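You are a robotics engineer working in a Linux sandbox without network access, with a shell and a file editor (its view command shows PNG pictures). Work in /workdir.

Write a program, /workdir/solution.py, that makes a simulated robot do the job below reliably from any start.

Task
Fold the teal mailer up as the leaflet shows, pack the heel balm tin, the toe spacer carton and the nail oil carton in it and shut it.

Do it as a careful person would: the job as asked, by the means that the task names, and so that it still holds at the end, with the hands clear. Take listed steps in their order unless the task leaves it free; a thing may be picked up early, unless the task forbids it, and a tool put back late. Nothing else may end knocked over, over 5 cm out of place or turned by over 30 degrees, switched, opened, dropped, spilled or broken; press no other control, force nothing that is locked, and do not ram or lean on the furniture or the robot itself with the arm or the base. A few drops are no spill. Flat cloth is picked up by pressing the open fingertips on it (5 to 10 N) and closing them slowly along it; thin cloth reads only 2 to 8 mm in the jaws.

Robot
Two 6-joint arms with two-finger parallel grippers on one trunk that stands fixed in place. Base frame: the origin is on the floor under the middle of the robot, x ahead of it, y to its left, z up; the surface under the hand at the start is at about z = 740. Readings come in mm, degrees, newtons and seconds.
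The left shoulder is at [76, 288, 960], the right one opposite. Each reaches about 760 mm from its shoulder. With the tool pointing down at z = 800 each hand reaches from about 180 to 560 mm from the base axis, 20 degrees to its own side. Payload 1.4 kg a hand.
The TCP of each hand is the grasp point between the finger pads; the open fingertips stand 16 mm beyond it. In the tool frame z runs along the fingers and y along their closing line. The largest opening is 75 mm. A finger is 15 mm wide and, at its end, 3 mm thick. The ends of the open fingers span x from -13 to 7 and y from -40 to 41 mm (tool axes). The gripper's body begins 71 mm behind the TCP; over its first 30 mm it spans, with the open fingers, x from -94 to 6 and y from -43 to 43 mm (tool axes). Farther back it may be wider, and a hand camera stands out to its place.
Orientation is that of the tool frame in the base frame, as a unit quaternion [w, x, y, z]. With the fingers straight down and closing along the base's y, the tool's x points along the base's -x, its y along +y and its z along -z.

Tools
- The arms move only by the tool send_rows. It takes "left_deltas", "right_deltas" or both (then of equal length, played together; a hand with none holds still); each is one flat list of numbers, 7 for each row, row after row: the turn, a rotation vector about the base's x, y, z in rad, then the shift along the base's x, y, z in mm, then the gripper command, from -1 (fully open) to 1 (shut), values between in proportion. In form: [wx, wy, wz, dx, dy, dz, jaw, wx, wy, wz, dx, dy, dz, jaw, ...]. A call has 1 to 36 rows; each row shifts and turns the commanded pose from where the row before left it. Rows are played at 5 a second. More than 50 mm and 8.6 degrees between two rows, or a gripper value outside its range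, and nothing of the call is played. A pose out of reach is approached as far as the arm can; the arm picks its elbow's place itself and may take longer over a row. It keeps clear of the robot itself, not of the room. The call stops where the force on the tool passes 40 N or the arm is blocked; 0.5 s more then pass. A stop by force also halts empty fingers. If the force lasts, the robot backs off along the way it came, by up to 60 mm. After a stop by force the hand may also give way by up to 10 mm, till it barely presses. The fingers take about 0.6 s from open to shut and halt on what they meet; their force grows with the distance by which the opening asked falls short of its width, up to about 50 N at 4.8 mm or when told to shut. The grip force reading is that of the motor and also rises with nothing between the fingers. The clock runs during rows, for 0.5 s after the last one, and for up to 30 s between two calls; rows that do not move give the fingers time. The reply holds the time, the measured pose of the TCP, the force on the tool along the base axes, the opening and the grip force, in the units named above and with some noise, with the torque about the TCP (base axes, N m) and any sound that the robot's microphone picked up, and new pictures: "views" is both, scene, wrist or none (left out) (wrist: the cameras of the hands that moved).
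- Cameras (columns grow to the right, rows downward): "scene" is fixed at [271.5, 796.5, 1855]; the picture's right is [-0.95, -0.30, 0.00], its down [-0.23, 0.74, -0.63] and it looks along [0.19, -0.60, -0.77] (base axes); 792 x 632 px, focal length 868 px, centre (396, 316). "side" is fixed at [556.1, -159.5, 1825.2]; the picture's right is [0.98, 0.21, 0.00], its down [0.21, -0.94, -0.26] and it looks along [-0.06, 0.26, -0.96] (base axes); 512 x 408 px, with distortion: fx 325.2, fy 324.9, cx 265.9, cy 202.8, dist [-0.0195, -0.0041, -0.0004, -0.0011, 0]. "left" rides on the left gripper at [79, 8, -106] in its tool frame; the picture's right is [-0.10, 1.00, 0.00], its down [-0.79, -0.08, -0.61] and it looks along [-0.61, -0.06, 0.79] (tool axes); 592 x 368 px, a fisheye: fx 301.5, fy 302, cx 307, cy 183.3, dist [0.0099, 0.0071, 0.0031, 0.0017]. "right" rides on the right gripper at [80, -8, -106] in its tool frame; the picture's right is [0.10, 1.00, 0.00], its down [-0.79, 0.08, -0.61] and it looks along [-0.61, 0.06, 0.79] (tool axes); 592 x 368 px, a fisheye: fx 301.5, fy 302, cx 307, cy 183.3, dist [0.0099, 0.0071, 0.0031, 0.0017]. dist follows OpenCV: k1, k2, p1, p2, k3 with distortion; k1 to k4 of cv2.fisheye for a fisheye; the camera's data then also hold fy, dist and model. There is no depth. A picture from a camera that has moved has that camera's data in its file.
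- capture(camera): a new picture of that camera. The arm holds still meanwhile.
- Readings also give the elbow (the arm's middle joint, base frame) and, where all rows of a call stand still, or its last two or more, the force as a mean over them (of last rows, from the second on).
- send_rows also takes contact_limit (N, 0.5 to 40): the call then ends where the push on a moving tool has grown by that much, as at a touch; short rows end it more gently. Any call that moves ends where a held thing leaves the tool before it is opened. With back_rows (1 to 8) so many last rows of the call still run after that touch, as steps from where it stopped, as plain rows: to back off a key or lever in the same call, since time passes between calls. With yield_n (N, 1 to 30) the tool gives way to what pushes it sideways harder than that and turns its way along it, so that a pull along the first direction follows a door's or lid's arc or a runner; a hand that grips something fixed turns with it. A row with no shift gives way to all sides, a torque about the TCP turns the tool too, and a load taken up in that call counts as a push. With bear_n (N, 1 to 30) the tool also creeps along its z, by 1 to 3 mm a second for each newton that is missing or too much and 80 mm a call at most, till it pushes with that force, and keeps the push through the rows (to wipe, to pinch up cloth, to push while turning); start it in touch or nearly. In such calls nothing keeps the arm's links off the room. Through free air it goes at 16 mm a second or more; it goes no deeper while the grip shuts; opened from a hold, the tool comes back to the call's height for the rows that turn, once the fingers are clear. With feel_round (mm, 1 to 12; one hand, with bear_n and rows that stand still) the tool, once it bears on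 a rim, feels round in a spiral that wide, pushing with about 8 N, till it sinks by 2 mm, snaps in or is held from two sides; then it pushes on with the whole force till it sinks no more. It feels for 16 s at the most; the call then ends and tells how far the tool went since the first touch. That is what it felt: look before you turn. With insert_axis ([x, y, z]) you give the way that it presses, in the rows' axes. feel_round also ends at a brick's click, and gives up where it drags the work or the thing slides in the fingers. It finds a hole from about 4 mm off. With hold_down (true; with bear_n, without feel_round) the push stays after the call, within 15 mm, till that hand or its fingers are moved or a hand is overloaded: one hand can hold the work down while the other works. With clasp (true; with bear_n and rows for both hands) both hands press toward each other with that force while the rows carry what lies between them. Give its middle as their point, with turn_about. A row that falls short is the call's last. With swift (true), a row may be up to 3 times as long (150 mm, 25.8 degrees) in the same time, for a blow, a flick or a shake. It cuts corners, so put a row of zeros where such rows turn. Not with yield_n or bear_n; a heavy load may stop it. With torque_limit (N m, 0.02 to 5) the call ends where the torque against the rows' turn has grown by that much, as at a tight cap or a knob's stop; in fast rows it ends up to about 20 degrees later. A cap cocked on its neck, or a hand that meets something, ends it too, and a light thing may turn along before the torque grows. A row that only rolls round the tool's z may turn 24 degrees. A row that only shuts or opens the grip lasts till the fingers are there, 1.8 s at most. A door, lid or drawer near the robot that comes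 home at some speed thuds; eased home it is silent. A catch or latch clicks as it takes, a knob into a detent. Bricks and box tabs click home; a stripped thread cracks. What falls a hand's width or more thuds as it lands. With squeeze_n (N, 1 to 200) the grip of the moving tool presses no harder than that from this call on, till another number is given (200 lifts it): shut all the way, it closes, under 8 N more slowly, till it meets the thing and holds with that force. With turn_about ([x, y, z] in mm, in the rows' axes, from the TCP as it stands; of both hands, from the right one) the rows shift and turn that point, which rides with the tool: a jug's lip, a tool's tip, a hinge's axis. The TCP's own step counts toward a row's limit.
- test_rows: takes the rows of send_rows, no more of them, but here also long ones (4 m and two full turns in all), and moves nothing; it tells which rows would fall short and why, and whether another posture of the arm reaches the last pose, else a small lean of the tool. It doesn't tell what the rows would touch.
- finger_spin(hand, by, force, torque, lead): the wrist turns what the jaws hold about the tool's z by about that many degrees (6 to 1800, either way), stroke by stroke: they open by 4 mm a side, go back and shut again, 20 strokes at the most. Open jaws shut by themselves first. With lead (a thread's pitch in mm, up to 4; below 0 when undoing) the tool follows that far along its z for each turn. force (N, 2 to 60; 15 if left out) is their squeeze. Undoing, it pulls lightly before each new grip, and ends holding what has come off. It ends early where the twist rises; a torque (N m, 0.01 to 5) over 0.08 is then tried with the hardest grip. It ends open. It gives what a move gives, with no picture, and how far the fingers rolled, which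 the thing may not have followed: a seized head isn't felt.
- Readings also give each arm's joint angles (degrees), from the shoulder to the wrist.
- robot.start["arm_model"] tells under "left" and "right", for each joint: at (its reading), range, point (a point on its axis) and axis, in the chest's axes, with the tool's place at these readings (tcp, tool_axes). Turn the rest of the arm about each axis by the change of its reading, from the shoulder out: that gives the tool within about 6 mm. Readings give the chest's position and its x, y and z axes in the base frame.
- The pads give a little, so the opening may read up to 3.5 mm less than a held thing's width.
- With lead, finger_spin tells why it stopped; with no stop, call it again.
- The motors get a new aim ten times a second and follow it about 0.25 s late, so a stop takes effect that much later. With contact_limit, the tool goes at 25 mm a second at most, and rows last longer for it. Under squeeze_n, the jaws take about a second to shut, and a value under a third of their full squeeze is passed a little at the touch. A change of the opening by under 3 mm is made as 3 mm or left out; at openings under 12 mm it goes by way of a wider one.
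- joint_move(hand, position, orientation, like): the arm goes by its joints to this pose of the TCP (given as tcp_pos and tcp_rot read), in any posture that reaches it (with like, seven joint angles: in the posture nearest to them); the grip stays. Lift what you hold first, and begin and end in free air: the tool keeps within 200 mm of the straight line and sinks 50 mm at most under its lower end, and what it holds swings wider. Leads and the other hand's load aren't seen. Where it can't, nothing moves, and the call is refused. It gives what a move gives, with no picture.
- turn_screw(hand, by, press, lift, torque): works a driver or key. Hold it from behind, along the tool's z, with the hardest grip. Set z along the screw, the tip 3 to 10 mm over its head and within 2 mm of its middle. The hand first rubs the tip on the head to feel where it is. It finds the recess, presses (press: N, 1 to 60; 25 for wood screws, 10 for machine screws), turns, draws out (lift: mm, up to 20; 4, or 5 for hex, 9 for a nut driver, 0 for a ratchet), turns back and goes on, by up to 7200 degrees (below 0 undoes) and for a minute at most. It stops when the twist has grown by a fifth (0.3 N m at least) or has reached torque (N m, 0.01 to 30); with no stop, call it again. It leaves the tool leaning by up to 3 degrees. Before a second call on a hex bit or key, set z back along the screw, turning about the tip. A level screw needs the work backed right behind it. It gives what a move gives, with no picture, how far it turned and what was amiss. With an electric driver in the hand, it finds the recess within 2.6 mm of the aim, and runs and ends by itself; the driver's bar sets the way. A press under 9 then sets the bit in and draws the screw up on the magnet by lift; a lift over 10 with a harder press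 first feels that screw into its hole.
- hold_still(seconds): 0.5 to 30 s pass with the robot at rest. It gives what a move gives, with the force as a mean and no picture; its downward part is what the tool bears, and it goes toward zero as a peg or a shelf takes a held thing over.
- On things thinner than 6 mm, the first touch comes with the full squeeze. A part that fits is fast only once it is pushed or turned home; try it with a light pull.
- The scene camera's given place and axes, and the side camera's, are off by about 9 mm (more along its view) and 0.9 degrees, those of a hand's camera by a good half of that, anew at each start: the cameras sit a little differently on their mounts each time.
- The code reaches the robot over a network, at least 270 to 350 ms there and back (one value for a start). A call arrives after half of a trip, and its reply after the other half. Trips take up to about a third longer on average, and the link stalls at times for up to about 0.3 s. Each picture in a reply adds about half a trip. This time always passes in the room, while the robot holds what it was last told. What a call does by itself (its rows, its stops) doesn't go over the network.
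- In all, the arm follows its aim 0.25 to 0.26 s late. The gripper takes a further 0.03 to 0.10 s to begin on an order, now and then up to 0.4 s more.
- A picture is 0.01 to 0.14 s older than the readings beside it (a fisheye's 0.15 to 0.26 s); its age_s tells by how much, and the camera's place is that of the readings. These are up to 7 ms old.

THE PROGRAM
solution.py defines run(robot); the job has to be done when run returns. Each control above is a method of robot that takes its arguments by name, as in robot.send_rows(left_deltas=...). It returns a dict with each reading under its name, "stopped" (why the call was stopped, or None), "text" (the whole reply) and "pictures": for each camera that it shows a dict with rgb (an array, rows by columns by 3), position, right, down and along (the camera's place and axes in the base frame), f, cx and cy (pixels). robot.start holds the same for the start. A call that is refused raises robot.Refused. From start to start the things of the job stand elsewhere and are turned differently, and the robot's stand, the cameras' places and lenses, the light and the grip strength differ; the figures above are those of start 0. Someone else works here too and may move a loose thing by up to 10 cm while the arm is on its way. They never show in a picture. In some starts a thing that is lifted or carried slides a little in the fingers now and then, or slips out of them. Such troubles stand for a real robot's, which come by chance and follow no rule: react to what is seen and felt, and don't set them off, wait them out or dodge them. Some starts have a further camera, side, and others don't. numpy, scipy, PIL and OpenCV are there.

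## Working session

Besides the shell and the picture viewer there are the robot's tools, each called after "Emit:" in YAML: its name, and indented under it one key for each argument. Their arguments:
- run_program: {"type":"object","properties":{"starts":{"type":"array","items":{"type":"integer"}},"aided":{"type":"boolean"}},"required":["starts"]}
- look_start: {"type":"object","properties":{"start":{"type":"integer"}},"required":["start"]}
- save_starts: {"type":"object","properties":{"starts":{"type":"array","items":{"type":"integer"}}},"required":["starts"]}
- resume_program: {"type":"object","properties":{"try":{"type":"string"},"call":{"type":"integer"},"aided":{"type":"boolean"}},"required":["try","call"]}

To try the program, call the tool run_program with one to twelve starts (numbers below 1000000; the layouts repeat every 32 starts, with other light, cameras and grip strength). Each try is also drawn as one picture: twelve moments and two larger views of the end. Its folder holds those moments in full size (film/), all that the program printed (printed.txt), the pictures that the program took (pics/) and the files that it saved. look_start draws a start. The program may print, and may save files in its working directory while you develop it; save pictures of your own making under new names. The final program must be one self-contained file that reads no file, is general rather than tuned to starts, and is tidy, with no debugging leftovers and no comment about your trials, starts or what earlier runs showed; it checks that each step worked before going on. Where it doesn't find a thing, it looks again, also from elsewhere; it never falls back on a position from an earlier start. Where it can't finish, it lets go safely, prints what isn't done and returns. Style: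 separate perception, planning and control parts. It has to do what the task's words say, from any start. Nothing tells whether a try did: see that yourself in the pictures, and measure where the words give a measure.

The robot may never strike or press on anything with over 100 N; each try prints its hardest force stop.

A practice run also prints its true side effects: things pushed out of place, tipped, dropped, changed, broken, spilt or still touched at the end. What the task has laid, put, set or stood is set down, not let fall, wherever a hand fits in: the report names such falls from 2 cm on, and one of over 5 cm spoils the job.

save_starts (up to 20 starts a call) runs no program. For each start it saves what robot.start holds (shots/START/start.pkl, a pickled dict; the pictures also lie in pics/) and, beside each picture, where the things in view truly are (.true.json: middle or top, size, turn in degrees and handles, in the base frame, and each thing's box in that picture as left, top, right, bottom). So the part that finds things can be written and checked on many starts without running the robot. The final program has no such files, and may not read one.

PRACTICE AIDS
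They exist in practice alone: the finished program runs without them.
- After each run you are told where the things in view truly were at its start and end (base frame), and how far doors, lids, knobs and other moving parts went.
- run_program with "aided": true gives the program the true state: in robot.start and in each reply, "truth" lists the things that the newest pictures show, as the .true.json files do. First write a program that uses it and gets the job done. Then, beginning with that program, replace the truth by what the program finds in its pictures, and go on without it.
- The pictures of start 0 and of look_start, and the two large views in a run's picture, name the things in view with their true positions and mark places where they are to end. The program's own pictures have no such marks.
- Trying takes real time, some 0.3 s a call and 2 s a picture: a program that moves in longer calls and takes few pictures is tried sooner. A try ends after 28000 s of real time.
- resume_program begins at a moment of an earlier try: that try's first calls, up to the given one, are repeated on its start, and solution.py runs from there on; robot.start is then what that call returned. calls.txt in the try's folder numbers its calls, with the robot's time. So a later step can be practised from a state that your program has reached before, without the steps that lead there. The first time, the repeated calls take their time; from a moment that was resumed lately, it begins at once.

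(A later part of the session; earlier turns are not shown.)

```bash
cd /workdir && cat src/56_moves2.py src/60_control.py src/52_places.py
```

```text
class Load:
    """An item between the right hand's fingers; `flip` is the camera's azimuth in the item's frame."""

    def __init__(self, item, flip, lean, tilt):
        self.item, self.flip, self.lean, self.tilt = item, flip, lean, tilt
        self.width = 2 * item.half[1]

    def way(self, spot, azimuth, more_lean=0., more_tilt=0., **more):
        """The waypoint at which the lowest corner of the fingertips is level with a spot between them."""
        lean, tilt = self.lean + more_lean, self.tilt + more_tilt
        return Way(spot + .5 * self.width * abs(sin(tilt)) * Z, leaning(azimuth, lean, tilt),
                   vec(7. * np.tanh(self.lean / 5.), 0., 16.), **more)

    def check(self, m):
        m.check_grip('right', self.width - 6., self.width + 5.)


def pick_up(m, load, skew):
    item = load.item

    def gripping(height, **more):
        return load.way(height * Z, load.flip + skew, frame=item.place, **more)

    m.reach('right', gripping(item.top + 45., opening=min(load.width + 30., OPEN)))
    m.look_at(item)
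    m.blocks = [block for block in m.blocks if block is not item]
    m.move('right', gripping(item.top + 12.), gripping(item.bottom + 2., step=6.), Way(force=-3 * Z), still=1)
    m.move('right', Way(opening=load.width + 12., rows=2), Way(opening=load.width, shut=True), still=6,
           squeeze=item.squeeze)
    load.check(m)
    m.load = load
    m.move('right', Way(force=NO_FORCE), gripping(item.bottom + 20., step=8.), gripping(item.top + 45.))


def set_down(m, spot, rise, *axes, frame=None):
    load = m.load

    def over(height, **more):
        return load.way(spot + height * Z, *axes, frame=frame, **more)

    m.reach('right', over(rise, shut=True))
    m.look('right')
    load.check(m)
    m.move('right', over(rise - 10.), over(25., step=15.), over(2., step=6.), Way(force=-3 * Z), still=1)
    m.load = None
    m.move('right', Way(force=-Z, opening=load.width + 8., shut=False, rows=3), over(25., force=NO_FORCE, step=8.),
           over(rise))


@tunable(u=(-12, -4, 10), shift=(-3, 0, 3), swing=(-12, 0, 12), more_lean=(-12, -4, 12), more_tilt=(-15, 0, 15))
def put_in(m, v, facing, u, shift, swing, more_lean, more_tilt):
    """Sets the load down on the mailer's base, with the camera toward the azimuth `facing`."""
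    set_down(m, vec(u, v + shift, CARD), 95., facing + swing, more_lean, more_tilt)


@tunable(lean=(-15, 38, 45), tilt=(-9, 0, 9), skew=(-8, 0, 8), **put_in.limits)
def pack(m, item, flip, lean, tilt, skew, **placing):
    pick_up(m, Load(item, flip, lean, tilt), skew)
    put_in(m, **placing)


def clamping(m, name, spot, approach, camera, folds, **more):
    """The waypoint with a finger on each face of a panel, both pointing to an azimuth of the flat blank."""
    R, p = (part[INDEX[name]] for part in panel_frames(m.box.folded(folds).angles))
    y, z = camera * R[:, 2], R @ heading(approach)
    return Way(R @ vec(*spot, 0.) + p, np.c_[np.cross(y, z), y, z], TIP, folds=folds, **more)


def hold_tuck(m, side, camera, lean, along):
    """Clamps the upright tuck; gives the function for the waypoints that move it."""
    def holding(folds, **more):
        return clamping(m, 'tuck', (274., side * along), 180. + side * lean, side * camera, folds, **more)

    hand, grip = FLANK[side], holding({})
    m.reach(hand, Way(grip.at - 62 * grip.R[:, 2], grip.R, TIP, 50., touch={'tuck': ANYHOW, 'lid': ANYHOW}))
    m.look(hand)
    grip = holding({})
    m.move(hand, Way(grip.at - 50 * grip.R[:, 2], grip.R), Way(grip.at, step=12.), Way(opening=4., rows=4),
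           Way(shut=True), still=2, squeeze=HARDEST_GRIP)
    m.check_grip(hand, .3, 9.)
    m.move(hand, holding({'lid': 0., 'tuck': 0.}, force=-6 * Z))
    return holding


@tunable(lean=(0, 50, 65), along=(25, 52, 68), **sweep_limits((1, 40, 200), (-53, 0, 252)))
def fold_wing(m, side, camera, lean, along, angle, **postures):
    """One hand holds the lid by its tuck, the other folds a wing so far over that it stays square."""
    hold_tuck(m, -side, camera, lean, along)
    spot = vec(196., side * 133.)
    sweep(m, side, FLANK[side] + ' wing', (spot, spot), 170., angle, postures, brace=.5)
    m.park(FLANK[side])
    open_and_leave(m, FLANK[-side], 40., 62.)
    m.park(FLANK[-side])


@tunable(lean=(-20, 50, 60), along=(-30, -17, 50), lid=(-22, -22, -8))
def fold_tuck(m, side, camera, lean, along, lid, angle):
    """Turns the clamped tuck over while bearing down on the mailer through the lid."""
    hand, holding = FLANK[side], hold_tuck(m, side, camera, lean, along)
    m.move(hand, *(holding({'tuck': a, 'lid': lid * min(a / 30., 1.)}, force=-10 * Z)
                   for a in np.linspace(0., angle, 9)), still=2)
    rest = rest_after(angle)
    m.move(hand, *(holding({'tuck': a, 'lid': lid * (a - rest) / (angle - rest)}, force=-8 * Z)
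                   for a in np.linspace(angle, rest, 5)[1:]))
    open_and_leave(m, hand, 40., 62.)


def crease_moment(angle, rest):
    """What it takes, in N mm, to hold the lid's or the tuck's crease at an angle."""
    return 25. + 3.9 * (angle - max(rest, rest_after(angle)))


@tunable(lean=(-15, 22, 35), along=(-45, 22, 45), first_tilt=(5, 40, 40), stop_u=(-10, 13, 25), stop_v=(0, 48, 50),
         stop_camera=(40, 159, 200))
def shut_lid(m, side, camera, lean, along, first_tilt, stop_u, stop_v, stop_camera):
    """One finger leads the tuck into the mailer, which the other hand stops; the second presses the lid home."""
    hand, other = FLANK[side], FLANK[-side]
    fork, wide, rest = Fork('front', camera, lean, 0.), 34., m.box['tuck']

    def leading(lid, tuck, tilt, share=1.):
        folds = {'lid': lid, 'tuck': tuck}
        box = m.box.folded(folds)
        spot, normal = box.on_panel('tuck', 276., along)
        arms = [spot - box.on_panel('lid', u, along)[0] for u in (124.7, 244.)]
        fx, fz = np.linalg.solve([(arm[2], -arm[0]) for arm in arms],
                                 [-crease_moment(lid, 0.), -crease_moment(tuck, rest)])
        return Way(spot - CARD / 2 * normal, fork.axes(tilt), fork.outer(wide), wide, folds=folds,
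                   force=share * vec(fx, 0., fz), step=10.)

    def pressing(lid, tuck, tilt, opening, force):
        folds = {'lid': lid, 'tuck': tuck}
        spot, normal = m.box.folded(folds).on_panel('lid', 224., along)
        return Way(spot - CARD / 2 * normal, fork.axes(tilt), fork.inner(opening), opening, folds=folds,
                   force=force * normal, step=6.)

    first = leading(m.box['lid'], rest, first_tilt, 0.)
    m.reach(hand, Way(first.at + 35 * Z, first.R, first.point, wide, touch={'tuck': ANYHOW, 'lid': ANYHOW}))
    m.look(hand)
    lid, rest = m.box['lid'], m.box['tuck']
    m.move(hand, leading(lid, rest, first_tilt, 0.), leading(lid + 8., rest + 12., first_tilt),
           leading(25., rest + 20., (first_tilt + 40.) / 2), leading(46., rest + 26., 40.))
    R = posture(stop_u, -side * stop_v, -side * stop_camera)

    def stop():
        return m.box.on_panel('back', 110., along)[0] + CARD / 2 * X

    m.reach(other, Way(stop() + 25 * X + 30 * Z, R, tip_corner(R, -X), 0., touch={'back': FROM_OUTSIDE}))
    m.look(other)
    m.move(other, Way(stop() + 20 * X), Way(stop() + 2 * X, step=6.))
    m.move(hand, leading(53., 102., 50.), leading(57., 118., 56.), brace=1.)
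    m.move(hand, leading(64., 120., 57.), leading(70., 114., 55.), brace=1.)
    m.move(hand, pressing(74., 104., 35., wide, 3.), pressing(80., 98., 20., 45., 4.), brace=1.)
    m.move(other, Way(stop() + 25 * X + 30 * Z))
    m.move(hand, pressing(90., 90., 12., 48., 5.), Way(force=-14 * Z), still=3)
    lift_off(m, hand)
# ======================================================================
# Control: the real arms
# ======================================================================

JOINT_FRICTION = vec(.3, .65, .45, .3, .4, .4)           # degrees of lag
FLEX = 0.25                                              # mm per N that the readings don't show
HARDEST_GRIP = 200.


class Hands(Mover):
    """Moves the soft arms along waypoints, making up for friction, load and offsets."""

    def __init__(self, robot, sight):
        super().__init__(Mailer(FOR_SIDE_WALLS.ideal), {}, [])
        self.robot, self.sight, self.reading = robot, sight, robot.start
        self.commanded, self.aim, self.lag, self.trim = {}, {}, {}, {}
        self.clicks, self.touched, self.pictures = 0, False, []
        for hand in SIDE:
            self.start_afresh(hand)

    def first_look(self):
        self.pictures = [Picture(camera, self.reading['pictures'][camera], self.reading) for camera in MOUNT]
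        for picture in self.pictures[1:]:
            self.sight.calibrate_mount(picture)
        self.sight.update(self.pictures, self.box, True)
        self.restate()

    def read_pose(self, hand):
        return tool_pose(self.reading, hand)

    def read_joints(self, hand):
        return inverse(hand, *self.read_pose(hand))[0]

    def start_afresh(self, hand):
        """Takes the measured pose for the commanded one."""
        self.commanded[hand] = self.read_pose(hand)
        self.aim[hand] = self.read_joints(hand)
        self.lag[hand], self.trim[hand] = np.zeros(6), np.zeros(6)
        self.stance[hand] = free_way(hand, self.aim[hand] + self.sight.offsets[hand],
                                     self.reading[hand + '_width'])

    def restate(self):
        """Brings the stances in line with what is now known of the joints' offsets."""
        for hand, way in self.stance.items():
            *_, p, way.R = forward(hand, self.aim[hand] + self.sight.offsets[hand])
            way.at = p + way.R @ way.point

    def command_for(self, hand, q, jaw, push=0.):
        """The pose and grip to command for the arm to get to the true joint angles q."""
        aim = q - self.sight.offsets[hand]
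        self.lag[hand] = np.clip(self.lag[hand] + 3. * (aim - self.aim[hand]),
                                 -JOINT_FRICTION, JOINT_FRICTION)
        self.aim[hand] = aim
        asked = np.clip(aim + self.lag[hand] + self.trim[hand] + push, JOINT_LOW + .3, JOINT_HIGH - .3)
        return *forward(hand, asked)[4:], jaw

    def rows_through(self, commands):
        """Rows for each hand's list of commands, and the number of the command that each row serves."""
        rows, numbers, last = {hand: [] for hand in commands}, [], dict(self.commanded)
        for number, poses in enumerate(zip(*commands.values())):
            steps = {}
            for hand, (p, R, jaw) in zip(commands, poses):
                steps[hand] = turn_of(R @ last[hand][1].T), p - last[hand][0], jaw
                last[hand] = p, R
            count = 1 + int(max(max(np.linalg.norm(swing) / 8.4, np.linalg.norm(shift) / 48.)
                                for swing, shift, _ in steps.values()))
            numbers += [number] * count
            for hand, (swing, shift, jaw) in steps.items():
                rows[hand] += [[*np.radians(swing / count), *(shift / count), jaw]] * count
        return rows, numbers

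    def send(self, commands, **options):
        """Plays commands.  Card that slides out of the fingers is no reason to break off."""
        (rows, numbers), first, slips = self.rows_through(commands), 0, 0
        while first < len(numbers):
            deltas = {hand + '_deltas': np.ravel(rows[hand][first:first + 36]).tolist() for hand in rows}
            self.reading = self.robot.send_rows(**deltas, views='none', **options)
            text, stopped = self.reading['text'], self.reading['stopped']
            self.clicks += text.count('click')
            if stopped and 'left the tool' in text and not self.load and slips < 4:
                row = min(first + int(re.search(r'row (\d+)', text).group(1)), len(numbers))
                commands = {hand: rest[numbers[row - 1]:] for hand, rest in commands.items()}
                count = numbers[-1] + 1 - numbers[row - 1]
                for hand in SIDE:
                    commands.setdefault(hand, [(*self.commanded[hand], self.jaw(hand))] * count)
                    self.commanded[hand] = self.read_pose(hand)
                (rows, numbers), first, slips = self.rows_through(commands), 0, slips + 1
            elif stopped or any(float(mm) > 12. for mm in re.findall(r'short by ([\d.]+) mm', text)):
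                for hand in SIDE if stopped else commands:
                    self.start_afresh(hand)
                raise Trouble(f"the {' and '.join(commands)} arm was stopped: {stopped or 'out of reach'}")
            else:
                first += 36
        self.commanded.update({hand: done[-1][:2] for hand, done in commands.items()})

    def move(self, hand, *ways, still=0, squeeze=None, brace=0.):
        """With brace, the other hand meets that share of the level push as it comes."""
        commands, forces, self.touched = {hand: []}, [], True
        for way in ways:
            track, _ = self.advance(hand, way)
            postures, _ = inverse(hand, track.p, track.R)
            pushes = wind_up(hand, postures, track.point, track.force)
            commands[hand] += [self.command_for(hand, q, self.jaw(hand, opening), push)
                               for q, push, opening in zip(postures, pushes, track.opening)]
            forces += list(track.force)
        if brace:
            other = OTHER[hand]
            way, q = self.stance[other], self.aim[other] + self.sight.offsets[other]
            pushes = wind_up(other, q[None], way.point[None], way.force - brace * np.array(forces) * (X + Y))
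            commands[other] = [self.command_for(other, q, self.jaw(other), push) for push in pushes]
        self.send({h: c + c[-1:] * still for h, c in commands.items()},
                  **({'squeeze_n': squeeze} if squeeze else {}))

    def jaw(self, hand, opening=None):
        way = self.stance[hand]
        opening = way.opening if opening is None else opening
        return 1. if way.shut else float(np.clip(1. - 2. * opening / OPEN, -1., 1.))

    def travel(self, hand, goal):
        """Goes through free air to a full waypoint."""
        q_to, _ = inverse(hand, goal.tcp(), goal.R)
        route = free_route(self, hand, self.aim[hand] + self.sight.offsets[hand], q_to,
                           max(goal.opening, self.stance[hand].opening), 45. * bool(self.load))
        self.stance[hand] = goal
        commands = []
        for a, b in zip(route, route[1:]):
            fine = a + np.linspace(0., 1., 9)[:, None] * (b - a)
            *_, p, R = forward(hand, fine)
            count = max(8. * np.linalg.norm(np.diff(p, axis=0), axis=1).max() / 42.,
                        8. * max(np.linalg.norm(turn_of(m)) for m in R[1:] @ transposed(R[:-1])) / 7.6)
            for share in np.arange(1., int(count) + 2.) / (int(count) + 1.):
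                commands.append(self.command_for(hand, a + share * (b - a), self.jaw(hand)))
        self.send({hand: commands + commands[-1:] * 2})
        if np.abs(self.aim[hand] - self.read_joints(hand)).max() > 1.5:
            self.send({hand: commands[-1:] * 3})
        error = np.clip(self.aim[hand] - self.read_joints(hand), -1.5, 1.5)
        self.trim[hand] += error - np.clip(error, -.3, .3)

    def reach(self, hand, way):
        self.travel(hand, way.following(free_way(hand, PARK, self.stance[hand].opening), self.box.place))

    def is_at(self, hand, q):
        return np.abs(self.aim[hand] + self.sight.offsets[hand] - q).max() < 6.

    def park(self, hand, q=PARK):
        goal = free_way(hand, q, self.stance[hand].opening)
        goal.shut = self.stance[hand].shut
        if not self.is_at(hand, q):
            self.travel(hand, goal)

    def relax(self):
        for hand in sorted(SIDE, key=lambda h: h in self.grips):
            if self.stance[hand].force.any():
                self.move(hand, Way(force=NO_FORCE), still=1)

    def withdraw(self, hand):
        """Lets go of the mailer and backs away; an item stays in the fingers."""
        if self.is_at(hand, PARK):
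            return
        width = self.reading[hand + '_width']
        self.grips.pop(hand, None)
        if hand == 'right' and self.load and abs(width - self.load.width) > 7.:
            self.load = None
        if hand == 'right' and self.load:
            self.stance[hand].shut = True
        elif .3 < width < 24. or self.stance[hand].shut:
            self.move(hand, Way(opening=min(width + 24., OPEN), shut=False, rows=4))
        at, R = self.here(hand)
        self.move(hand, Way(at + 20 * Z - 50 * R[:, 2], step=15.))

    def shortfall(self, hand):
        """From where the hand's tool point truly is to where it is to be."""
        way = self.stance[hand]
        *_, p, R = forward(hand, self.read_joints(hand) + self.sight.offsets[hand])
        return way.at - (p + R @ way.point - FLEX * way.force)

    def push_home(self, hand, direction, most=14.):
        """Pushes harder until the tool point has got as far as it is to go in this direction."""
        turn, _ = frame_of(self.box.place)
        for _ in range(7):
            missing = self.shortfall(hand) @ turn @ direction
            force = self.stance[hand].force @ turn
            if missing < 1. or force @ direction >= most:
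                break
            self.move(hand, Way(force=force + direction * min(0.4 * missing + .3, 3.)), still=1)

    def until_clicks(self, count, attempts):
        """Hands out the attempts until so many clicks have been heard since the last time."""
        for attempt in attempts:
            if self.clicks >= count:
                break
            yield attempt
        heard, self.clicks = self.clicks, 0
        if heard < count:
            raise Trouble('the tabs do not click home')

    def check_grip(self, hand, low, high):
        width = self.reading[hand + '_width']
        if not low <= width <= high:
            raise Trouble(f'the {hand} fingers stand {width:.0f} mm apart, not {low:.0f} to {high:.0f}')

    def imagine(self, folds):
        pass

    def photograph(self, *cameras):
        return [Picture(camera, self.robot.capture(camera=camera)['pictures'][camera], self.reading)
                for camera in cameras]

    def observe(self, *hands):
        """Takes new pictures and finds the mailer in them; tells whether they show it."""
        self.pictures = self.photograph('scene', *hands)
        seen = self.sight.update(self.pictures, self.box, self.touched)
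        self.touched = not seen
        self.restate()
        return seen

    def look(self, hand):
        """The last look before a hand touches the mailer."""
        expected = self.box.place
        if not self.observe(hand):
            raise Trouble('the mailer is not seen')
        check_unmoved('mailer', expected, self.box.place)

    def look_at(self, item):
        """The last look before the right hand takes an item."""
        pictures, expected = self.photograph('right'), item.place
        self.sight.prepare(pictures)
        self.restate()
        place, agreement = find_thing(pictures, self.sight.mean, item, [expected], 10., 6. * (not item.round))
        if agreement < .2:
            raise Trouble(f'the {item.name} is not where it was')
        item.place = place
        check_unmoved(item.name, expected, place)


def check_unmoved(name, expected, found):
    if np.linalg.norm((found - expected)[:2]) > 25. or abs(wrap(found[2] - expected[2])) > 10.:
        raise Trouble(f'the {name} has moved')


# ======================================================================
# Planning: where on the table the mailer is worked on
# ======================================================================

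class Station:
    """A place at which some folds come easy, how much each of x, y and yaw matters, and
    the spots (panel, u, v) around the mailer that the fingers need there."""

    def __init__(self, ideal, scale, elbow_room=()):
        self.ideal, self.scale, self.elbow_room = vec(*ideal), vec(*scale), elbow_room

    def awkwardness(self, places):
        off = places - self.ideal
        return np.linalg.norm(np.c_[off[:, :2], wrap(off[:, 2])] / self.scale, axis=1)


FOR_END_WALLS = Station((420, 120, 100), (40, 60, 6), [('base', -150, v) for v in (-50, 0, 50)])
FOR_SIDE_WALLS = Station((380, 70, 0), (30, 60, 6), [('right inner', u, -265) for u in (-25, 10)])
FOR_THE_LID = Station((400, 85, 3), (18, 35, 7))


class Floorplan:
    """The part of the table, from its near edge to a far limit, on which the mailer may be slid."""

    ROOM = 15.

    def __init__(self, near, far):
        self.near, self.far = near, far

    def leeway(self, m, places, spots=()):
        """The room that the mailer, folded as it is, would have at each place."""
        R, p = panel_frames(m.box.angles)
        rim = apply(R[EDGE_PANEL[::3]], EDGE_POINT[::3]) + p[EDGE_PANEL[::3]]
        rim = np.vstack([rim] + [m.box.on_panel(*spot)[0] for spot in spots])
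        points = rim @ transposed(rz(places[:, 2])) + (places * (X + Y) + TABLE_Z * Z)[:, None]
        rooms = [block.gap(points) for block in m.blocks if not m.box.holds(block)]
        rooms += [self.far - points[..., 0], points[..., 0] - 130.]
        return np.minimum(np.min(rooms, (0, 2)), places[:, 0] - self.near - 35.)

    def cost(self, m, station, places):
        overhang = (self.near - places[:, 0] + HALF_DEPTH * np.abs(cos(places[:, 2]))
                    + HALF_WIDTH * np.abs(sin(places[:, 2])))
        crowding = self.ROOM - self.leeway(m, places, station.elbow_room)
        return station.awkwardness(places) + np.maximum(overhang - 5., 0.) / 10. + np.maximum(crowding / 5., 0.) ** 2

    def better_place(self, m, station, gain):
        """The best place for a station, or None if the mailer stands about as well already."""
        grid = itertools.product(np.arange(-20., 121., 10.), np.arange(-60., 261., 20.), np.arange(-1.5, 1.6, .5))
        places = station.ideal + np.array(list(grid)) * (1., 1., station.scale[2])
        costs = self.cost(m, station, places)
        if self.cost(m, station, m.box.place[None])[0] < costs.min() + gain:
            return None
        return places[np.argmin(costs)]

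    def route(self, m, goal):
        """Places by which the mailer slides to a goal clear of everything else."""
        start = m.box.place
        change = vec(*(goal - start)[:2], wrap(goal[2] - start[2]))
        share = np.linspace(0., 1., 17)[1:, None]
        wanted = np.minimum(self.leeway(m, start[None]) + 60. * share[:, 0] - 5., self.ROOM)
        rated = []
        for bulge in itertools.product((0, -25, 25, -50, 50), range(0, 201, 25), (0, -.1, .1, -.2, .2)):
            places = start + share * change + 4. * share * (1. - share) * bulge * vec(1., 1., change[2])
            lack = np.maximum(wanted - self.leeway(m, places), 0.).sum()
            rated.append((20. * lack + np.abs(bulge) @ (1., 1., 200.), places[1::2]))
        return min(rated, key=lambda entry: entry[0])[1]
```

```bash
cd /workdir && cat src/50_plan.py; cat dev/harness.py; cat mk.sh last.sh
```

```text
# ======================================================================
# Planning: hand poses, rehearsal of a move, choice of its postures
# ======================================================================

PARK = vec(-25, 5, 90, 82, 65, -30)
ANYHOW, FROM_OUTSIDE, WITH_PALM = 1, 2, 3


class Trouble(Exception):
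    """A step did not go as it should."""


class Way:
    """A waypoint: the tool's `point` is to be `at` a place, with axes R.

    What is left out stays as it was.  `force` is the push that the hand is to
    exert, `shut` tells the fingers to squeeze (`opening` is then what they are
    expected to reach), `touch` tells which panels the fingers may lie
    against, and how, and `folds` the crease angles that are expected there.
    """

    KEPT = ('at', 'R', 'point', 'opening', 'shut', 'force', 'touch')

    def __init__(self, at=None, R=None, point=None, opening=None, shut=None, force=None,
                 touch=None, folds=None, place=None, frame=None, step=25., turn=6., rows=1):
        self.at, self.R, self.point, self.opening = at, R, point, opening
        self.shut, self.force, self.touch = shut, force, touch
        self.folds, self.place, self.frame = folds or {}, place, frame
        self.step, self.turn, self.rows = step, turn, rows

    def following(self, last, place):
        """This waypoint in the robot's frame, filled in from the one before."""
        turn, origin = frame_of(place if self.frame is None else self.frame)
        full = Way(step=self.step, turn=self.turn, rows=self.rows)
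        for key in self.KEPT:
            value = getattr(self, key)
            if value is None:
                value = getattr(last, key)
            elif key in ('at', 'R', 'force'):
                value = turn @ value + (origin if key == 'at' else 0.)
            setattr(full, key, value)
        return full

    def tcp(self):
        return self.at - self.R @ self.point


def free_way(hand, q, opening):
    *_, p, R = forward(hand, q)
    return Way(p + R @ TIP, R, TIP, opening, False, np.zeros(3), {})


class Track:
    """The poses on the way from one full waypoint to the next."""

    def __init__(self, a, b, coarse=False):
        swing = turn_of(b.R @ a.R.T)
        length, angle = np.linalg.norm(b.at - a.at), np.linalg.norm(swing)
        if coarse:
            count = max(length / 30., angle / 15., 1.)
        else:
            count = max(length / b.step, angle / b.turn, np.linalg.norm(b.force - a.force) / 3.,
                        b.rows)
        self.share = share = np.arange(1., np.ceil(count) + 1.) / np.ceil(count)
        self.R = np.array([rotation(swing * t) @ a.R for t in share])
        self.point, self.force = self.between(a.point, b.point), self.between(a.force, b.force)
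        self.p = self.between(a.at, b.at) - apply(self.R, self.point)
        self.opening = self.between(a.opening, b.opening)

    def between(self, a, b):
        return a + np.multiply.outer(self.share, b - a)


class Block:
    """Something on the table that the hands and the mailer have to keep clear of."""

    def __init__(self, place, half, top):
        self.place, self.half, self.top = np.array(place, float), np.array(half, float), top

    def gap(self, points):
        turn, origin = frame_of(self.place)
        local = (points - origin) @ turn
        beside = np.maximum(np.abs(local[..., :2]) - self.half, 0.)
        return np.sqrt((beside ** 2).sum(-1) + np.maximum(local[..., 2] - self.top, 0.) ** 2)


class Item(Block):
    """One of the things to be packed; its long side lies along its yaw."""

    def __init__(self, name, colour, half, height, squeeze=None):
        super().__init__((0., 0., 0.), half, height)
        self.name, self.colour, self.height, self.squeeze = name, colour, height, squeeze
        self.round = half[0] == half[1]

    @property
    def bottom(self):
        return self.top - self.height


def room_around(balls, places, frames, blocks, touch=None):
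    """Room between an arm and each of: mailer, table, other things, trunk; per posture.

    Toward the fingertips less room is asked for, and none at the tips themselves.
    """
    turn = rz(places[:, 2])
    local = (balls[:, :-5] - np.c_[places[:, :2], np.full(len(places), TABLE_Z)][:, None]) @ turn
    beside, before = offsets_from_panels(local, frames)
    gaps = np.hypot(beside, before) - CARD / 2 - RADII[:-5]
    if touch is not None:
        pose, panel = np.nonzero(touch)
        behind = np.where((beside[pose, panel] < 1.) & (touch[pose, panel] == FROM_OUTSIDE)[:, None],
                          7. - before[pose, panel] - RADII[:-5], 99.)
        may_touch = np.where((touch[pose, panel] == WITH_PALM)[:, None], IS_HAND[:-5], IS_FINGER[:-5])
        gaps[pose, panel] = np.where(may_touch, behind, gaps[pose, panel])
    counted = FROM_TIP[:-5] > 10.
    scale = np.clip(FROM_TIP[:-5] / 50., 0.25, 1.)
    near = [gaps.min(1), local[..., 2] - RADII[:-5], np.full(local.shape[:2], 99.)]
    for block in blocks:
        near[2] = np.minimum(near[2], block.gap(balls[:, :-5]) - RADII[:-5])
    return np.c_[np.stack([(g / scale)[:, counted].min(1) for g in near], 1),
                 gap_to_trunk(balls).min(1)]


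class Mover:
    """What rehearsing a move and making it have in common."""

    def __init__(self, box, stance, blocks):
        self.box, self.stance, self.blocks = box, stance, blocks
        self.grips, self.load = {}, None

    def advance(self, hand, way, coarse=False):
        """Takes over a waypoint; gives the track to it and the mailer as it was before."""
        before = self.box.folded({})
        if way.place is not None:
            self.box.place = np.array(way.place, float)
        for name, angle in way.folds.items():
            self.box[name] = angle
        last, self.stance[hand] = self.stance[hand], way.following(self.stance[hand], self.box.place)
        return Track(last, self.stance[hand], coarse), before

    def here(self, hand):
        """Place of the hand's tool point and its axes, in the mailer's frame."""
        turn, origin = frame_of(self.box.place)
        return (self.stance[hand].at - origin) @ turn, turn.T @ self.stance[hand].R


class Rehearsal(Mover):
    """Goes through a move in thought and tells how much room it leaves."""

    def __init__(self, start):
        super().__init__(start.box.folded({}), dict(start.stance), list(start.blocks))
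        self.grips, self.load, self.samples = dict(start.grips), start.load, []

    def note(self, places, angles, moving=None, track=None):
        sample, n = {'places': places, 'angles': angles}, len(places)
        for hand, way in self.stance.items():
            touch = np.zeros((n, len(PANELS)), int)
            for name, how in way.touch.items():
                touch[:, INDEX[name]] = how
            if hand == moving:
                sample[hand] = track.p, track.R, track.opening, track.point, track.force, touch
            else:
                standing = way.tcp(), way.R, way.opening, way.point, way.force
                sample[hand] = *(np.array([part] * n, float) for part in standing), touch
        self.samples.append(sample)

    def reach(self, hand, way):
        self.stance[hand] = way.following(free_way(hand, PARK, self.stance[hand].opening), self.box.place)
        self.imagine({})

    def move(self, hand, *ways, **_):
        for way in ways:
            track, before = self.advance(hand, way, coarse=True)
            self.note(track.between(before.place, self.box.place),
                      track.between(before.angles, self.box.angles), hand, track)

    def park(self, hand):
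        self.stance[hand] = free_way(hand, PARK, self.stance[hand].opening)

    def imagine(self, folds):
        """Also asks for room with the creases at these angles."""
        self.note(self.box.place[None].copy(), self.box.folded(folds).angles[None])

    def look(self, *_, **__):
        pass

    def look_at(self, _):
        pass

    def push_home(self, *_, **__):
        pass

    def until_clicks(self, _, attempts):
        return attempts[:1]

    def check_grip(self, *_, **__):
        pass

    def margins(self):
        """For each pose: the room of each arm (limits, four kinds of gap), then between the arms."""
        places, angles = (np.concatenate([s[key] for s in self.samples]) for key in ('places', 'angles'))
        frames = panel_frames(angles)
        columns, commanded = [], []
        for hand in SIDE:
            p, R, opening, point, force, touch = map(np.concatenate, zip(*(s[hand] for s in self.samples)))
            q, margin = inverse(hand, p, R)
            balls = arm_balls(hand, q, opening) + (p - forward(hand, q)[4])[:, None]
            room = room_around(balls, places, frames, self.blocks, touch)
            hard = np.linalg.norm(force, axis=1) > 5.
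            if hard.any():
                q = q[hard] + wind_up(hand, q[hard], point[hard], force[hard])
                balls[hard] = arm_balls(hand, q, opening[hard])
                margin[hard] = np.minimum(margin[hard], np.minimum(q - JOINT_LOW, JOINT_HIGH - q).min(1))
                room[hard, -1] = gap_to_trunk(balls[hard]).min(1)
            columns += [2. * margin[:, None], room]
            commanded.append(balls)
        return np.hstack(columns + [gap_between_arms(*commanded)[:, None]])


def tunable(**limits):
    """Marks a move whose named arguments may be chosen: (least, usual, most) for each."""
    def mark(move):
        move.limits = limits
        return move
    return mark


def rate(start, move, choice):
    """A smooth measure of the room that a move leaves, and the least room."""
    rehearsal = Rehearsal(start)
    move(rehearsal, **choice)
    margins = rehearsal.margins()
    least = margins.min()
    return least - 4. * np.log(np.exp((least - margins) / 4.).sum(1).mean()), least


def tune(start, move, options, enough=10., trials=160):
    """The arguments for a move, near to those of one of the options, that leave room; and that room."""
    random = np.random.default_rng(0)
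    names = list(move.limits)
    low, usual, high = np.array([move.limits[name] for name in names], float).reshape(-1, 3).T
    rated = []
    for option in options:
        choice = {**dict(zip(names, usual)), **option}
        rated.append((*rate(start, move, choice), choice))
        if rated[-1][1] >= enough:
            return choice, rated[-1][1]
    best = None
    for score, least, choice in sorted(rated, key=lambda r: -r[0])[:3]:
        values = first = vec(*(choice[name] for name in names))
        spread = 0.08
        for _ in range(trials if names else 0):
            change = random.normal(0., spread, len(names)) * (high - low)
            if random.random() < .2:
                change = (first - values) * random.random()
            varied = np.clip(values + change * (random.random(len(names)) < 0.4), low, high)
            trial = {**choice, **dict(zip(names, varied))}
            new_score, new_least = rate(start, move, trial)
            new_score -= 8. * (((varied - first) / (high - low)) ** 2).sum()
            spread = np.clip(spread * (1.3 if new_score > score else 0.96), 0.02, 0.2)
            if new_score > score:
                score, least, choice, values = new_score, new_least, trial, varied
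            if least >= enough:
                return choice, least
        if best is None or least > best[1]:
            best = choice, least
    return best


def free_route(start, hand, q_from, q_to, opening, bulk):
    """Postures by which an arm gets through free air from one posture to another."""
    other = start.stance[OTHER[hand]]
    other_balls = arm_balls(OTHER[hand], inverse(OTHER[hand], other.tcp(), other.R)[0][None],
                            vec(other.opening))
    R, p = panel_frames(start.box.angles)

    def room(q):
        n = len(q)
        balls = arm_balls(hand, q, np.full(n, opening))
        frames = np.broadcast_to(R, (n,) + R.shape), np.broadcast_to(p, (n,) + p.shape)
        around = room_around(balls, np.tile(start.box.place, (n, 1)), frames, start.blocks)
        tips = balls[:, FROM_TIP < 1.]
        turn, origin = frame_of(start.box.place)
        beside = np.hypot(*offsets_from_panels((tips - origin) @ turn, frames)).min((1, 2)) - bulk
        return np.c_[around, tips[..., 2].min(1) - TABLE_Z - bulk, beside, gap_between_arms(balls, other_balls)].min(1)

    nodes = [q_from, q_to, PARK]
    random = np.random.default_rng(0)
    for q in (q_from, q_to, (q_from + q_to) / 2):
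        *_, tcp, axes = forward(hand, q)
        shifts = [60 * Z, 120 * Z, 190 * Z, -60 * axes[:, 2], -120 * axes[:, 2]]
        shifts += list(random.normal(0., 70., (14, 3)) + 70 * Z)
        lifted, margin = inverse(hand, tcp + np.array(shifts), np.tile(axes, (len(shifts), 1, 1)))
        nodes += list(lifted[margin > 3.]) + [(q + PARK) / 2 + random.normal(0., 10., 6) for _ in range(4)]
    nodes = np.clip(nodes, JOINT_LOW + 2., JOINT_HIGH - 2.)
    nodes[:2] = q_from, q_to
    own = room(nodes)
    tcp = forward(hand, nodes)[4]
    length = (np.linalg.norm(tcp[:, None] - tcp, axis=2)
              + 3. * np.abs(nodes[:, None] - nodes).max(2) + 30.)
    for asked in (25., 12., 4.):
        cost = length.copy()
        unfit = np.nonzero(own[2:] < asked)[0] + 2
        cost[unfit] = cost[:, unfit] = np.inf
        checked = set()
        while True:
            route = shortest_route(cost)
            if route is None:
                break
            for i, j in zip(route, route[1:]):
                if (i, j) not in checked:
                    checked.add((i, j))
                    share = np.linspace(0., 1., int(length[i, j] / 15.) + 2)
                    need = np.minimum(np.minimum(own[i] - 4. + 0.1 * share * length[i, j],
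                                                 own[j] - 4. + 0.1 * (1. - share) * length[i, j]), asked)
                    if (room(nodes[i] + share[:, None] * (nodes[j] - nodes[i])) < need).any():
                        cost[i, j] = cost[j, i] = np.inf
                        break
            else:
                return nodes[route]
    raise Trouble(f'the {hand} arm finds no free way')


def shortest_route(cost):
    """Cheapest chain of nodes from node 0 to node 1, or None."""
    total, came_from = cost[0].copy(), np.zeros(len(cost), int)
    total[0] = 0.
    for _ in range(4):
        via = total[:, None] + cost
        better = via.min(0) < total
        came_from[better], total[better] = via.argmin(0)[better], via.min(0)[better]
    if not np.isfinite(total[1]):
        return None
    route = [1]
    while route[-1]:
        route.append(int(came_from[route[-1]]))
    return route[::-1]


# ---- dev harness (appended to src) ----
import pickle, os, time, traceback, copy
np.set_printoptions(precision=1,suppress=True,linewidth=200)
TRUTH_NAME={'front':'front wall','back':'back wall','lid':'lid','tuck':'tuck'}
for _f in ('left','right'):
    TRUTH_NAME.update({f'{_f} front ear':f'{_f} front ear',f'{_f} back ear':f'{_f} back ear',f'{_f} outer':f'{_f} outer wall',f'{_f} top':f'{_f} wall top',f'{_f} inner':f'{_f} inner wall',f'{_f} wing':f'{_f} lid wing'})
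SHORT={n:''.join(w[0] for w in n.split()).upper() if ' ' in n else n[:2] for n in INDEX}
def truth_of(things):
    T={}
    for t in things: T.setdefault(t['name'],t)
    ang={n:T['teal mailer '+k]['now'] for n,k in TRUTH_NAME.items() if 'teal mailer '+k in T and 'now' in T['teal mailer '+k]}
    for k in T:
        if k.startswith('teal mailer tuck'): ang['tuck']=T[k]['now']
    place=None
    if 'teal mailer' in T:
        m=T['teal mailer']; A=[(0,0)];B=[m['centre'][:2]]
        for k,uv in (('front wall',(-61.5,0)),('back wall',(61.5,0)),('left outer wall',(0,103)),('right outer wall',(0,-103))):
            if 'teal mailer '+k in T: A.append(uv);B.append(T['teal mailer '+k]['pivot'][:2])
        A=np.array(A,float);B=np.array(B,float); yaw=m['yaw']+90.
        if len(A)>=4:
            a=A-A.mean(0);b=B-B.mean(0); y2=np.degrees(np.arctan2((a[:,0]*b[:,1]-a[:,1]*b[:,0]).sum(),(a*b).sum()))
            yaw=yaw+np.clip(wrap(y2-yaw),-.5,.5)
        c=B.mean(0)-rz(yaw)[:2,:2]@A.mean(0); place=vec(*c,wrap(yaw))
    return place,ang,T
DIG=0; THR=3
def fmt(ang,all=False): return ' '.join(f'{SHORT[n]}={a:.{DIG}f}' for n,a in ang.items() if all or abs(a)>1.5)

import io, builtins
LOG=[]
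def log(*a): LOG.append(' '.join(map(str,a)))
def print(*a): log(*a); builtins.print(*a)
def ints(v): return '['+' '.join(f'{x:.0f}' for x in v)+']'
class Recorder:
    def __init__(s,robot,first): s.robot=robot; s.start=robot.start; s.calls=first; s.log=[]; s.Refused=robot.Refused; s.truth=[]
    def __getattr__(s,name):
        f=getattr(s.robot,name)
        def g(*a,**k):
            r=f(*a,**k); s.calls+=1
            s.log.append((s.calls,name,k,{x:y for x,y in r.items() if x!='pictures'},list(r.get('pictures',{}))))
            extra=[l for l in r.get('text','').split('\n') if not re.match(r'(time_s|left_|right_|chest|right joints|left joints)',l)]
            if any(extra) and name in('send_rows','hold_still'): log('   TEXT',s.calls,str(extra)[:230])
            if r.get('pictures'): s.truth=list(r.get('truth',[]))+s.truth
            return r
        return g
class DevHands(Hands):
    def note(s,hand,tag):
        T,o=frame_of(s.box.place)
        log(f'      ~{s.robot.calls} {tag} {hand[0]} at',ints(s.here(hand)[0]),'short',ints(s.shortfall(hand)@T),'w',s.reading[hand+'_width'])
    def move(s,hand,*ways,**k):
        snap=SNAP.get(CUR[0])
        if snap and SPLIT and len(ways)>1:
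            for w in ways: s.move(hand,w,**k)
            return
        try: super().move(hand,*ways,**k)
        finally: s.note(hand,'move')
        if snap: s.photograph(*snap); s.compare('peek')
    def travel(s,hand,goal):
        try: super().travel(hand,goal)
        finally: s.note(hand,'travel')
    def photograph(s,*c): s.robot.truth=[]; return super().photograph(*c)
    def compare(s,tag,before=None):
        place,ang,T=truth_of(s.robot.truth); b=s.box
        if place is None: return log(f'   [{s.robot.calls}] {tag}',ints(b.place),' '.join(f'{SHORT[n]}={b[n]:.0f}' for n in INDEX if before is None or abs(b[n]-before[INDEX[n]])>4))
        e=b.place-place; e[2]=wrap(e[2]); tilt=T['teal mailer'].get('tilt'); last=s.__dict__.setdefault('lastT',{})
        log(f'   [{s.robot.calls}] {tag}',ints(place),'err',ints(e),' '.join(f'{SHORT[n]}={a:.0f}({b[n]-a:+.0f})' for n,a in ang.items() if abs(a-last.get(n,0))>THR or (abs(b[n]-a)>6 and tag!='peek')),f'TILT {tilt}' if tilt else '')
        last.update({n:a for n,a in ang.items() if abs(a-last.get(n,0))>THR})
    def observe(s,*hands):
        before=s.sight.mean[ANGLES].copy(); exp=s.box.place.copy(); pre=_dumps(({k:v for k,v in s.sight.__dict__.items() if k!='fit'},s.box,s.touched,{k:v for k,v in s.reading.items() if k not in('pictures','truth')}))
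        seen=s.seen=super().observe(*hands); LOOKS[s.robot.calls]=pre; d=s.box.place-exp
        s.compare('look '+''.join(h[0] for h in hands)+f' {s.sight.fit.agreement:.2f}'+('' if seen else ' UNSEEN')+(' moved'+ints(d) if np.abs(d).max()>6 else ''),before); return seen
    def item_err(s,item,tag):
        T=truth_of(s.robot.truth)[2].get(item.name)
        log(f'   [{s.robot.calls}] {tag} {item.name[:4]}',ints(item.place),f'top {item.top:.0f} q {LASTQ[0]:.2f}',*(['true',ints(T['centre']),T['yaw'],'tilt',T.get('tilt')] if T else []))
    def look_at(s,item):
        try: super().look_at(item)
        finally: s.item_err(item,'look_at')
LASTQ=[0]; _find_thing=find_thing
def find_thing(*a,**k):
    r=_find_thing(*a,**k); LASTQ[0]=r[1]; return r
class Enough(Exception): pass
class DevJob(Job):
    def mark(s):
        m=s.m; MARKS[m.robot.calls]=_dumps(s)
    def steps(s):
        for name,done,advance in super().steps():
            def go(name=name,advance=advance):
                s.mark()
                if STOP and name.startswith(STOP): raise Enough()
                s.count[name]+=1
                if s.count[name]>MAXTRY: raise Enough()
                if not s.m.__dict__.get('seen',True): raise Enough()
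                log(f'# {name} @{s.m.robot.calls} t={s.m.reading["time_s"]:.0f} real={time.time()-T0:.0f}'); advance()
            yield name,done,go
    def spot(s,item,*a,**k):
        r=super().spot(item,*a,**k); s.m.item_err(item,f'spot {r}'); return r
    def attempt(s,move,options,least):
        c,room=tune(s.m,move,options); r=Rehearsal(s.m); move(r,**c); M=r.margins(); i=M.min(0).argmin()
        log(f' = {move.__name__} {COLS[i]}={room:.0f}@{M[:,i].argmin()}/{len(M)}{"" if room>=least else " REFUSED"}',' '.join(f'{k}={v:.0f}' if not isinstance(v,str) else v for k,v in c.items() if isinstance(v,(float,int,str,np.floating)))[:110],ints(c['route'][-1]) if len(c.get('route',())) else '')
        CUR[0]=move.__name__
        try:
            if room>=least: move(s.m,**c)
        finally: CUR[0]=None
        return room>=least
COLS=['Lik','Lbox','Ltab','Lblk','Ltrunk','Rik','Rbox','Rtab','Rblk','Rtrunk','arms']
MARKS={}; LOOKS={}; CUR=[None]; SNAP={}; SPLIT=False; STOP=None; MAXTRY=7; T0=time.time(); RESUME=None
def _dumps(o):
    import sys,types
    mod=sys.modules.setdefault('solmod',types.ModuleType('solmod'))
    for k,v in list(globals().items()):
        if isinstance(v,(type,types.FunctionType)) and getattr(v,'__module__',None) in (globals().get('__name__'),'solmod','builtins',None) and getattr(v,'__qualname__','')==k:
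            v.__module__='solmod'; setattr(mod,k,v)
    return pickle.dumps(o)
DevHands.__getstate__=lambda s:{**{k:v for k,v in s.__dict__.items() if k not in('robot','pictures')},'reading':{k:v for k,v in s.reading.items() if k not in('pictures','truth')}}
Sight.__getstate__=lambda s:{k:v for k,v in s.__dict__.items() if k!='fit'}
def run(robot):
    global T0; T0=time.time(); LOG.clear(); MARKS.clear(); LOOKS.clear()
    rec=Recorder(robot,RESUME[1] if RESUME else 0); job=None
    try:
        if RESUME:
            d=[x for x in os.listdir('/workdir/runs') if x.startswith(RESUME[0])][0]; _dumps(0)
            MARKS.update({k:v for k,v in pickle.load(open(f'/workdir/runs/{d}/marks.pkl','rb')).items() if k<=RESUME[1]})
            job=pickle.loads(MARKS[RESUME[1]]); job.m.robot=rec; job.count.clear(); job.m.observe(*SIDE)
            if 'prepare' in globals(): prepare(job)
        else:
            m=DevHands(rec,Sight()); m.first_look(); job=DevJob(m)
        print('UNDONE',job.work()[:1])
    except Enough: print('stopped')
    except Exception: print(traceback.format_exc()[-900:])
    finally:
        print('wall',time.strftime('%H:%M:%S',time.gmtime(T0)),time.strftime('%H:%M:%S',time.gmtime()),'calls',rec.calls,'time',job and job.m.reading['time_s'],'real',round(time.time()-T0))
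        for n,o in (('marks',MARKS),('looks',LOOKS),('log',rec.log)): pickle.dump(o,open(n+'.pkl','wb'))
        open('trace.txt','w').write('\n'.join(LOG)+'\n')
# usage: sh mk.sh 'python settings'
cd /workdir; cat src/[0-8]*.py dev/harness.py > solution.py; printf '%s\n' "$1" >> solution.py; python3 -c "exec(open('solution.py').read())"
cd /workdir; for D in $(ls -d runs/${1}_start${2:-*}); do echo $D; grep -v '^      ~' $D/trace.txt | grep -v 'stops so far' | cut -c1-${W:-150}; done
```

```bash
cd /workdir && grep -n "def pin_for_lid" -B2 -A14 src_ctx9/55_moves.py; grep -n "def raise_back_wall" -B2 -A60 src_ctx9/55_moves.py; grep -n "def back_wall" -A22 src_ctx9/70_job.py; cat dev/dry.py
```

```text
209-
210-@tunable(u=(-15, -15, 30), v=(25, 35, 65), lean_u=(-45, -14, 0), lean_v=(-30, 12, 30), camera=(40, 94, 140))
211:def pin_for_lid(m, u, v, lean_u, lean_v, camera):
212-    """The right hand pins the base where the lid won't meet it."""
213-    press_down(m, 'right', u, v, posture(lean_u, lean_v, camera), 22.)
214-    m.grips['right'] = lift_off, 90.
215-    m.imagine({'back': 103., 'lid': 3.})
216-
217-
218-@tunable(lean=(-25, 0, 45), azimuth=(180, 185, 200))
219-def lift_lid(m, lean, azimuth, push=8., angle=55.):
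220-    """The outer finger's pad bears on the far edge of a wing and takes it up by friction."""
221-    fork = Fork('back', -1, lean, 0.)
222-    fork.azimuth = azimuth
223-    inward, edge, wide, tilt = heading(azimuth), vec(230., 110., 0.), 45., 8.
224-    m.reach('left', Way(edge - 14 * inward + 30 * Z, fork.axes(tilt), fork.outer(wide), wide, touch={'left wing': ANYHOW}))
225-    m.look('left')
262-
263-@tunable(lean=(-25, 16, 25), along=(10, 50, 60))
264:def raise_back_wall(m, lean, along):
265-    """With the base pinned, sweeps the lid over as far as the pinning hand allows."""
266-    get_behind_lid(m, lean, along, 280.)
267-    path = [(m.box['back'] + 15., 278.), (56., 270.), (72., 240.), (85., 205.), (95., 180.), (104., 165.)]
268-    m.move('left', *(behind_lid(m, lean, along, wall, u, 330.) for wall, u in path))
269-    m.move('left', behind_lid(m, lean, along, 90., 190., 200.), behind_lid(m, lean, along, 70., 230., 100.))
270-    leave_lid(m, lean, along, rest_after(92.))
271-
272-
273-@tunable(lean=(-25, 10, 25), along=(15, 51, 65), stop_lean_u=(-60, -48, -35), stop_lean_v=(-25, 12, 25),
274-         stop_camera=(40, 76, 140))
275-def set_back_wall(m, lean, along, stop_lean_u, stop_lean_v, stop_camera, angle):
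276-    """Folds the back wall so far over that it springs back to upright; the right hand stops the mailer."""
277-    R = posture(stop_lean_u, stop_lean_v, stop_camera)
278-
279-    def stop():
280-        return m.box.on_panel('front', -HALF_DEPTH - 22., along)[0] - CARD / 2 * X
281-
282-    def pushing(wall, moment):
283-        u = np.interp(wall, (45., 72., 82., 95., 115., 137.), (255., 190., 165., 152., 146., 138.))
284-        return behind_lid(m, lean, along, wall, u, moment)
285-
286-    m.reach('right', Way(stop() - 20 * X + 20 * Z, R, tip_corner(R, X), 0., touch={'front': ANYHOW}))
287-    m.look('right')
288-    m.move('right', Way(stop() - 10 * X), Way(stop(), step=5.), Way(force=X))
289-    get_behind_lid(m, lean, along, np.interp(m.box['back'], (45., 80.), (255., 175.)))
290-    start = m.box['back']
291-    walls = [start + 9.] + [wall for wall in (72., 82., 95., 115., 137.) if wall > start + 14.]
292-    m.move('left', *(pushing(wall, min(7. * (wall - start), 440.)) for wall in walls), still=1, brace=.8)
293-    m.move('right', Way(stop() - 60 * X + 15 * Z, force=NO_FORCE))
294-    m.park('right')
295-    m.move('left', behind_lid(m, lean, along, angle, 128., 700.), still=1)
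296-    m.push_home('left', m.box.on_panel('back', 128., along)[1], 22.)
297-    m.move('left', *(behind_lid(m, lean, along, wall, 135., moment) for wall, moment in ((135., 250.), (105., 100.))))
298-    m.box['left back ear'] = m.box['right back ear'] = -22.
299-    leave_lid(m, lean, along, 88.)
300-
301-
302-def sweep_limits(first, last):
303-    """Limits for the first and the last posture of a sweep (two leans and the camera's azimuth)."""
304-    ranges = {'u': (-55, 50), 'v': (-40, 65), 'camera': (60, 300)}
305-    return {f'{end}_{name}': (low, usual, high) for end, posture in (('first', first), ('last', last))
306-            for (name, (low, high)), usual in zip(ranges.items(), posture)}
307-
308-
309-def sweep(m, side, name, spots, moment, angle, postures, giving=0., brace=0.):
310-    """Folds a flap about an upright crease with the shut fingertips, from one posture to another."""
311-    hand, start = FLANK[side], m.box[name]
312-    first, last = (vec(*(postures[f'{end}_{part}'] for part in ('u', 'v', 'camera'))) for end in ('first', 'last'))
313-    radius = abs(spots[0][1] - PANELS[INDEX[name]].crease[1])
314-    parent = PANELS[INDEX[name]].parent
315-    upright = m.box[parent]
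316-
317-    def pushing(a, share=1.):
318-        done = np.clip(a / angle, 0., 1.)
319-        u, v, camera = first + done * (last - first)
320-        spot = spots[0] + done * (spots[1] - spots[0])
321-        folds = {name: a, parent: min(upright + share * giving * (cos(a) + .6), 92.)}
322-        return fingertip_on(m, name, *spot, folds, posture(u, side * v, side * camera),
323-                            share * moment / radius, step=8.)
324-
187:    def back_wall(self):
188-        pinned, raised = 'right' in self.m.grips, self.box['back'] > 36.
189-        if not pinned and self.bring(FOR_END_WALLS, 2.):
190-            return
191-        if raised:
192-            self.free('right')
193-            return self.perform(set_back_wall, angle=self.harder('back', 155., 3., 161.))
194-        if not pinned:
195-            self.perform(pin_for_lid)
196-        if self.box['back'] + .6 * self.box['lid'] < 10.:
197-            self.perform(lift_lid, push=self.harder('lift', 8., 1., 11.))
198-        else:
199-            self.perform(raise_back_wall)
200-
201-    def open_ears(self, side):
202-        return [end for end in ('front', 'back') if self.box[f'{FLANK[side]} {end} ear'] < UPRIGHT]
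203-
204-    def ears_in(self, side):
205-        return not self.open_ears(side)
206-
207-    def locked(self, side):
208-        return FLANK[side] + ' outer' in self.box.locked
209-
"""dry run with perfect sight: python3 dev/dry.py starts..."""
import os; os.environ['OPENBLAS_NUM_THREADS']='1'; os.environ['OMP_NUM_THREADS']='1'
exec(open('/workdir/dev/top.py').read().split("if __name__")[0])
from scipy.spatial.transform import Rotation as Ro
cv2.setNumThreads(1)
class Fake:
    class Refused(Exception): pass
    def __init__(s,start): s.pose={}; s.start=start; s.t=0; s.n=0; s.pics=0; s.m=None
    def rep(s):
        r=dict(time_s=s.t,stopped=None,text='',pictures={})
        for h in SIDE:
            p,R=s.pose.get(h,s.m.commanded[h]); q=Ro.from_matrix(R).as_quat()
            r.update({h+'_tcp_pos':list(p),h+'_tcp_rot':[q[3],*q[:3]],h+'_force':[0,0,0],h+'_width':s.m.stance[h].opening})
        return r
    def send_rows(s,left_deltas=None,right_deltas=None,**k):
        for h,d in (('left',left_deltas),('right',right_deltas)):
            if d is not None:
                d=np.reshape(d,(-1,7)); assert 1<=len(d)<=36 and np.linalg.norm(d[:,:3],axis=1).max()<np.radians(8.6) and np.linalg.norm(d[:,3:6],axis=1).max()<50 and np.abs(d[:,6]).max()<=1; n=len(d)
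                p,R=s.pose.get(h,s.m.commanded[h])
                for r in d: p=p+r[3:6]; R=Ro.from_rotvec(r[:3]).as_matrix()@R
                s.pose[h]=p,R
        s.t+=.2*n+.85; s.n+=1; return s.rep()
class DryHands(Hands):
    def check_grip(s,*a): pass
    def until_clicks(s,c,a): return a[:1]
    def observe(s,*h): s.robot.pics+=1+len(h); return True
    def look_at(s,i): s.robot.pics+=1
    def move(s,hand,*w,**k):
        super().move(hand,*w,**k)
        if s.load: st=s.stance['right']; s.true[s.load.item.name]=vec(*st.at[:2],np.degrees(np.arctan2(st.R[0,1],-st.R[1,1]))-s.load.flip)
class DryJob(Job):
    def survey(s):
        n=s.n; s.stand_back(); s.board.place=board(n).place; s.m.true={i.name:vec(*layout(n)[i.name]['centre'][:2],layout(n)[i.name]['yaw']) for i in s.items}
        for i in s.items: s.spot(i)
        s.m.blocks=[s.board,*s.items]; s.floorplan=Floorplan(EDGE[n],max(np.vstack(s.box.outlines())[:,0].max()+25.,700.))
    def spot(s,i): s.note(i,s.m.true[i.name]); return True
    def attempt(s,move,options,least):
        t=time.time(); c,room=tune(s.m,move,options); y=why(s.m,move,c,1)
        if V or room<(LIM if room>=least else 99): print(f'  {s.n} {move.__name__} {y}{"" if room>=least else " REFUSED"} at',np.round(s.box.place).astype(int),*([show({k:v for k,v in c.items() if k!='item'}),f'{time.time()-t:.1f}s'] if V else []))
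        if room>=least:
            move(s.m,**c); s.log.append(move.__name__)
            if 'route' in c: s.boxes.append(s.box.folded({}))
        return room>=least
V=os.environ.get('V'); LIM=float(os.environ.get('LIM',-6))
def dry(n,setup=None):
    f=Fake(pickle.load(open(f'/workdir/shots/{n}/start.pkl','rb'))); m=f.m=DryHands(f,Sight()); m.box.place=vec(*start_place(n)); j=DryJob(m); j.n=n; j.log=[]; j.boxes=[]
    if setup: setup(j)
    t=time.time(); left=j.work(); print(n,'LEFT' if left else 'ok',left[:1],f'{time.time()-t:.0f}s robot {f.t:.0f}s calls {f.n} pics {f.pics}',*(np.round(b.place).astype(int) for b in j.boxes),flush=True); return j
if sys.argv[0].endswith('dry.py'):
    for n in sys.argv[1:]: dry(int(n))
```

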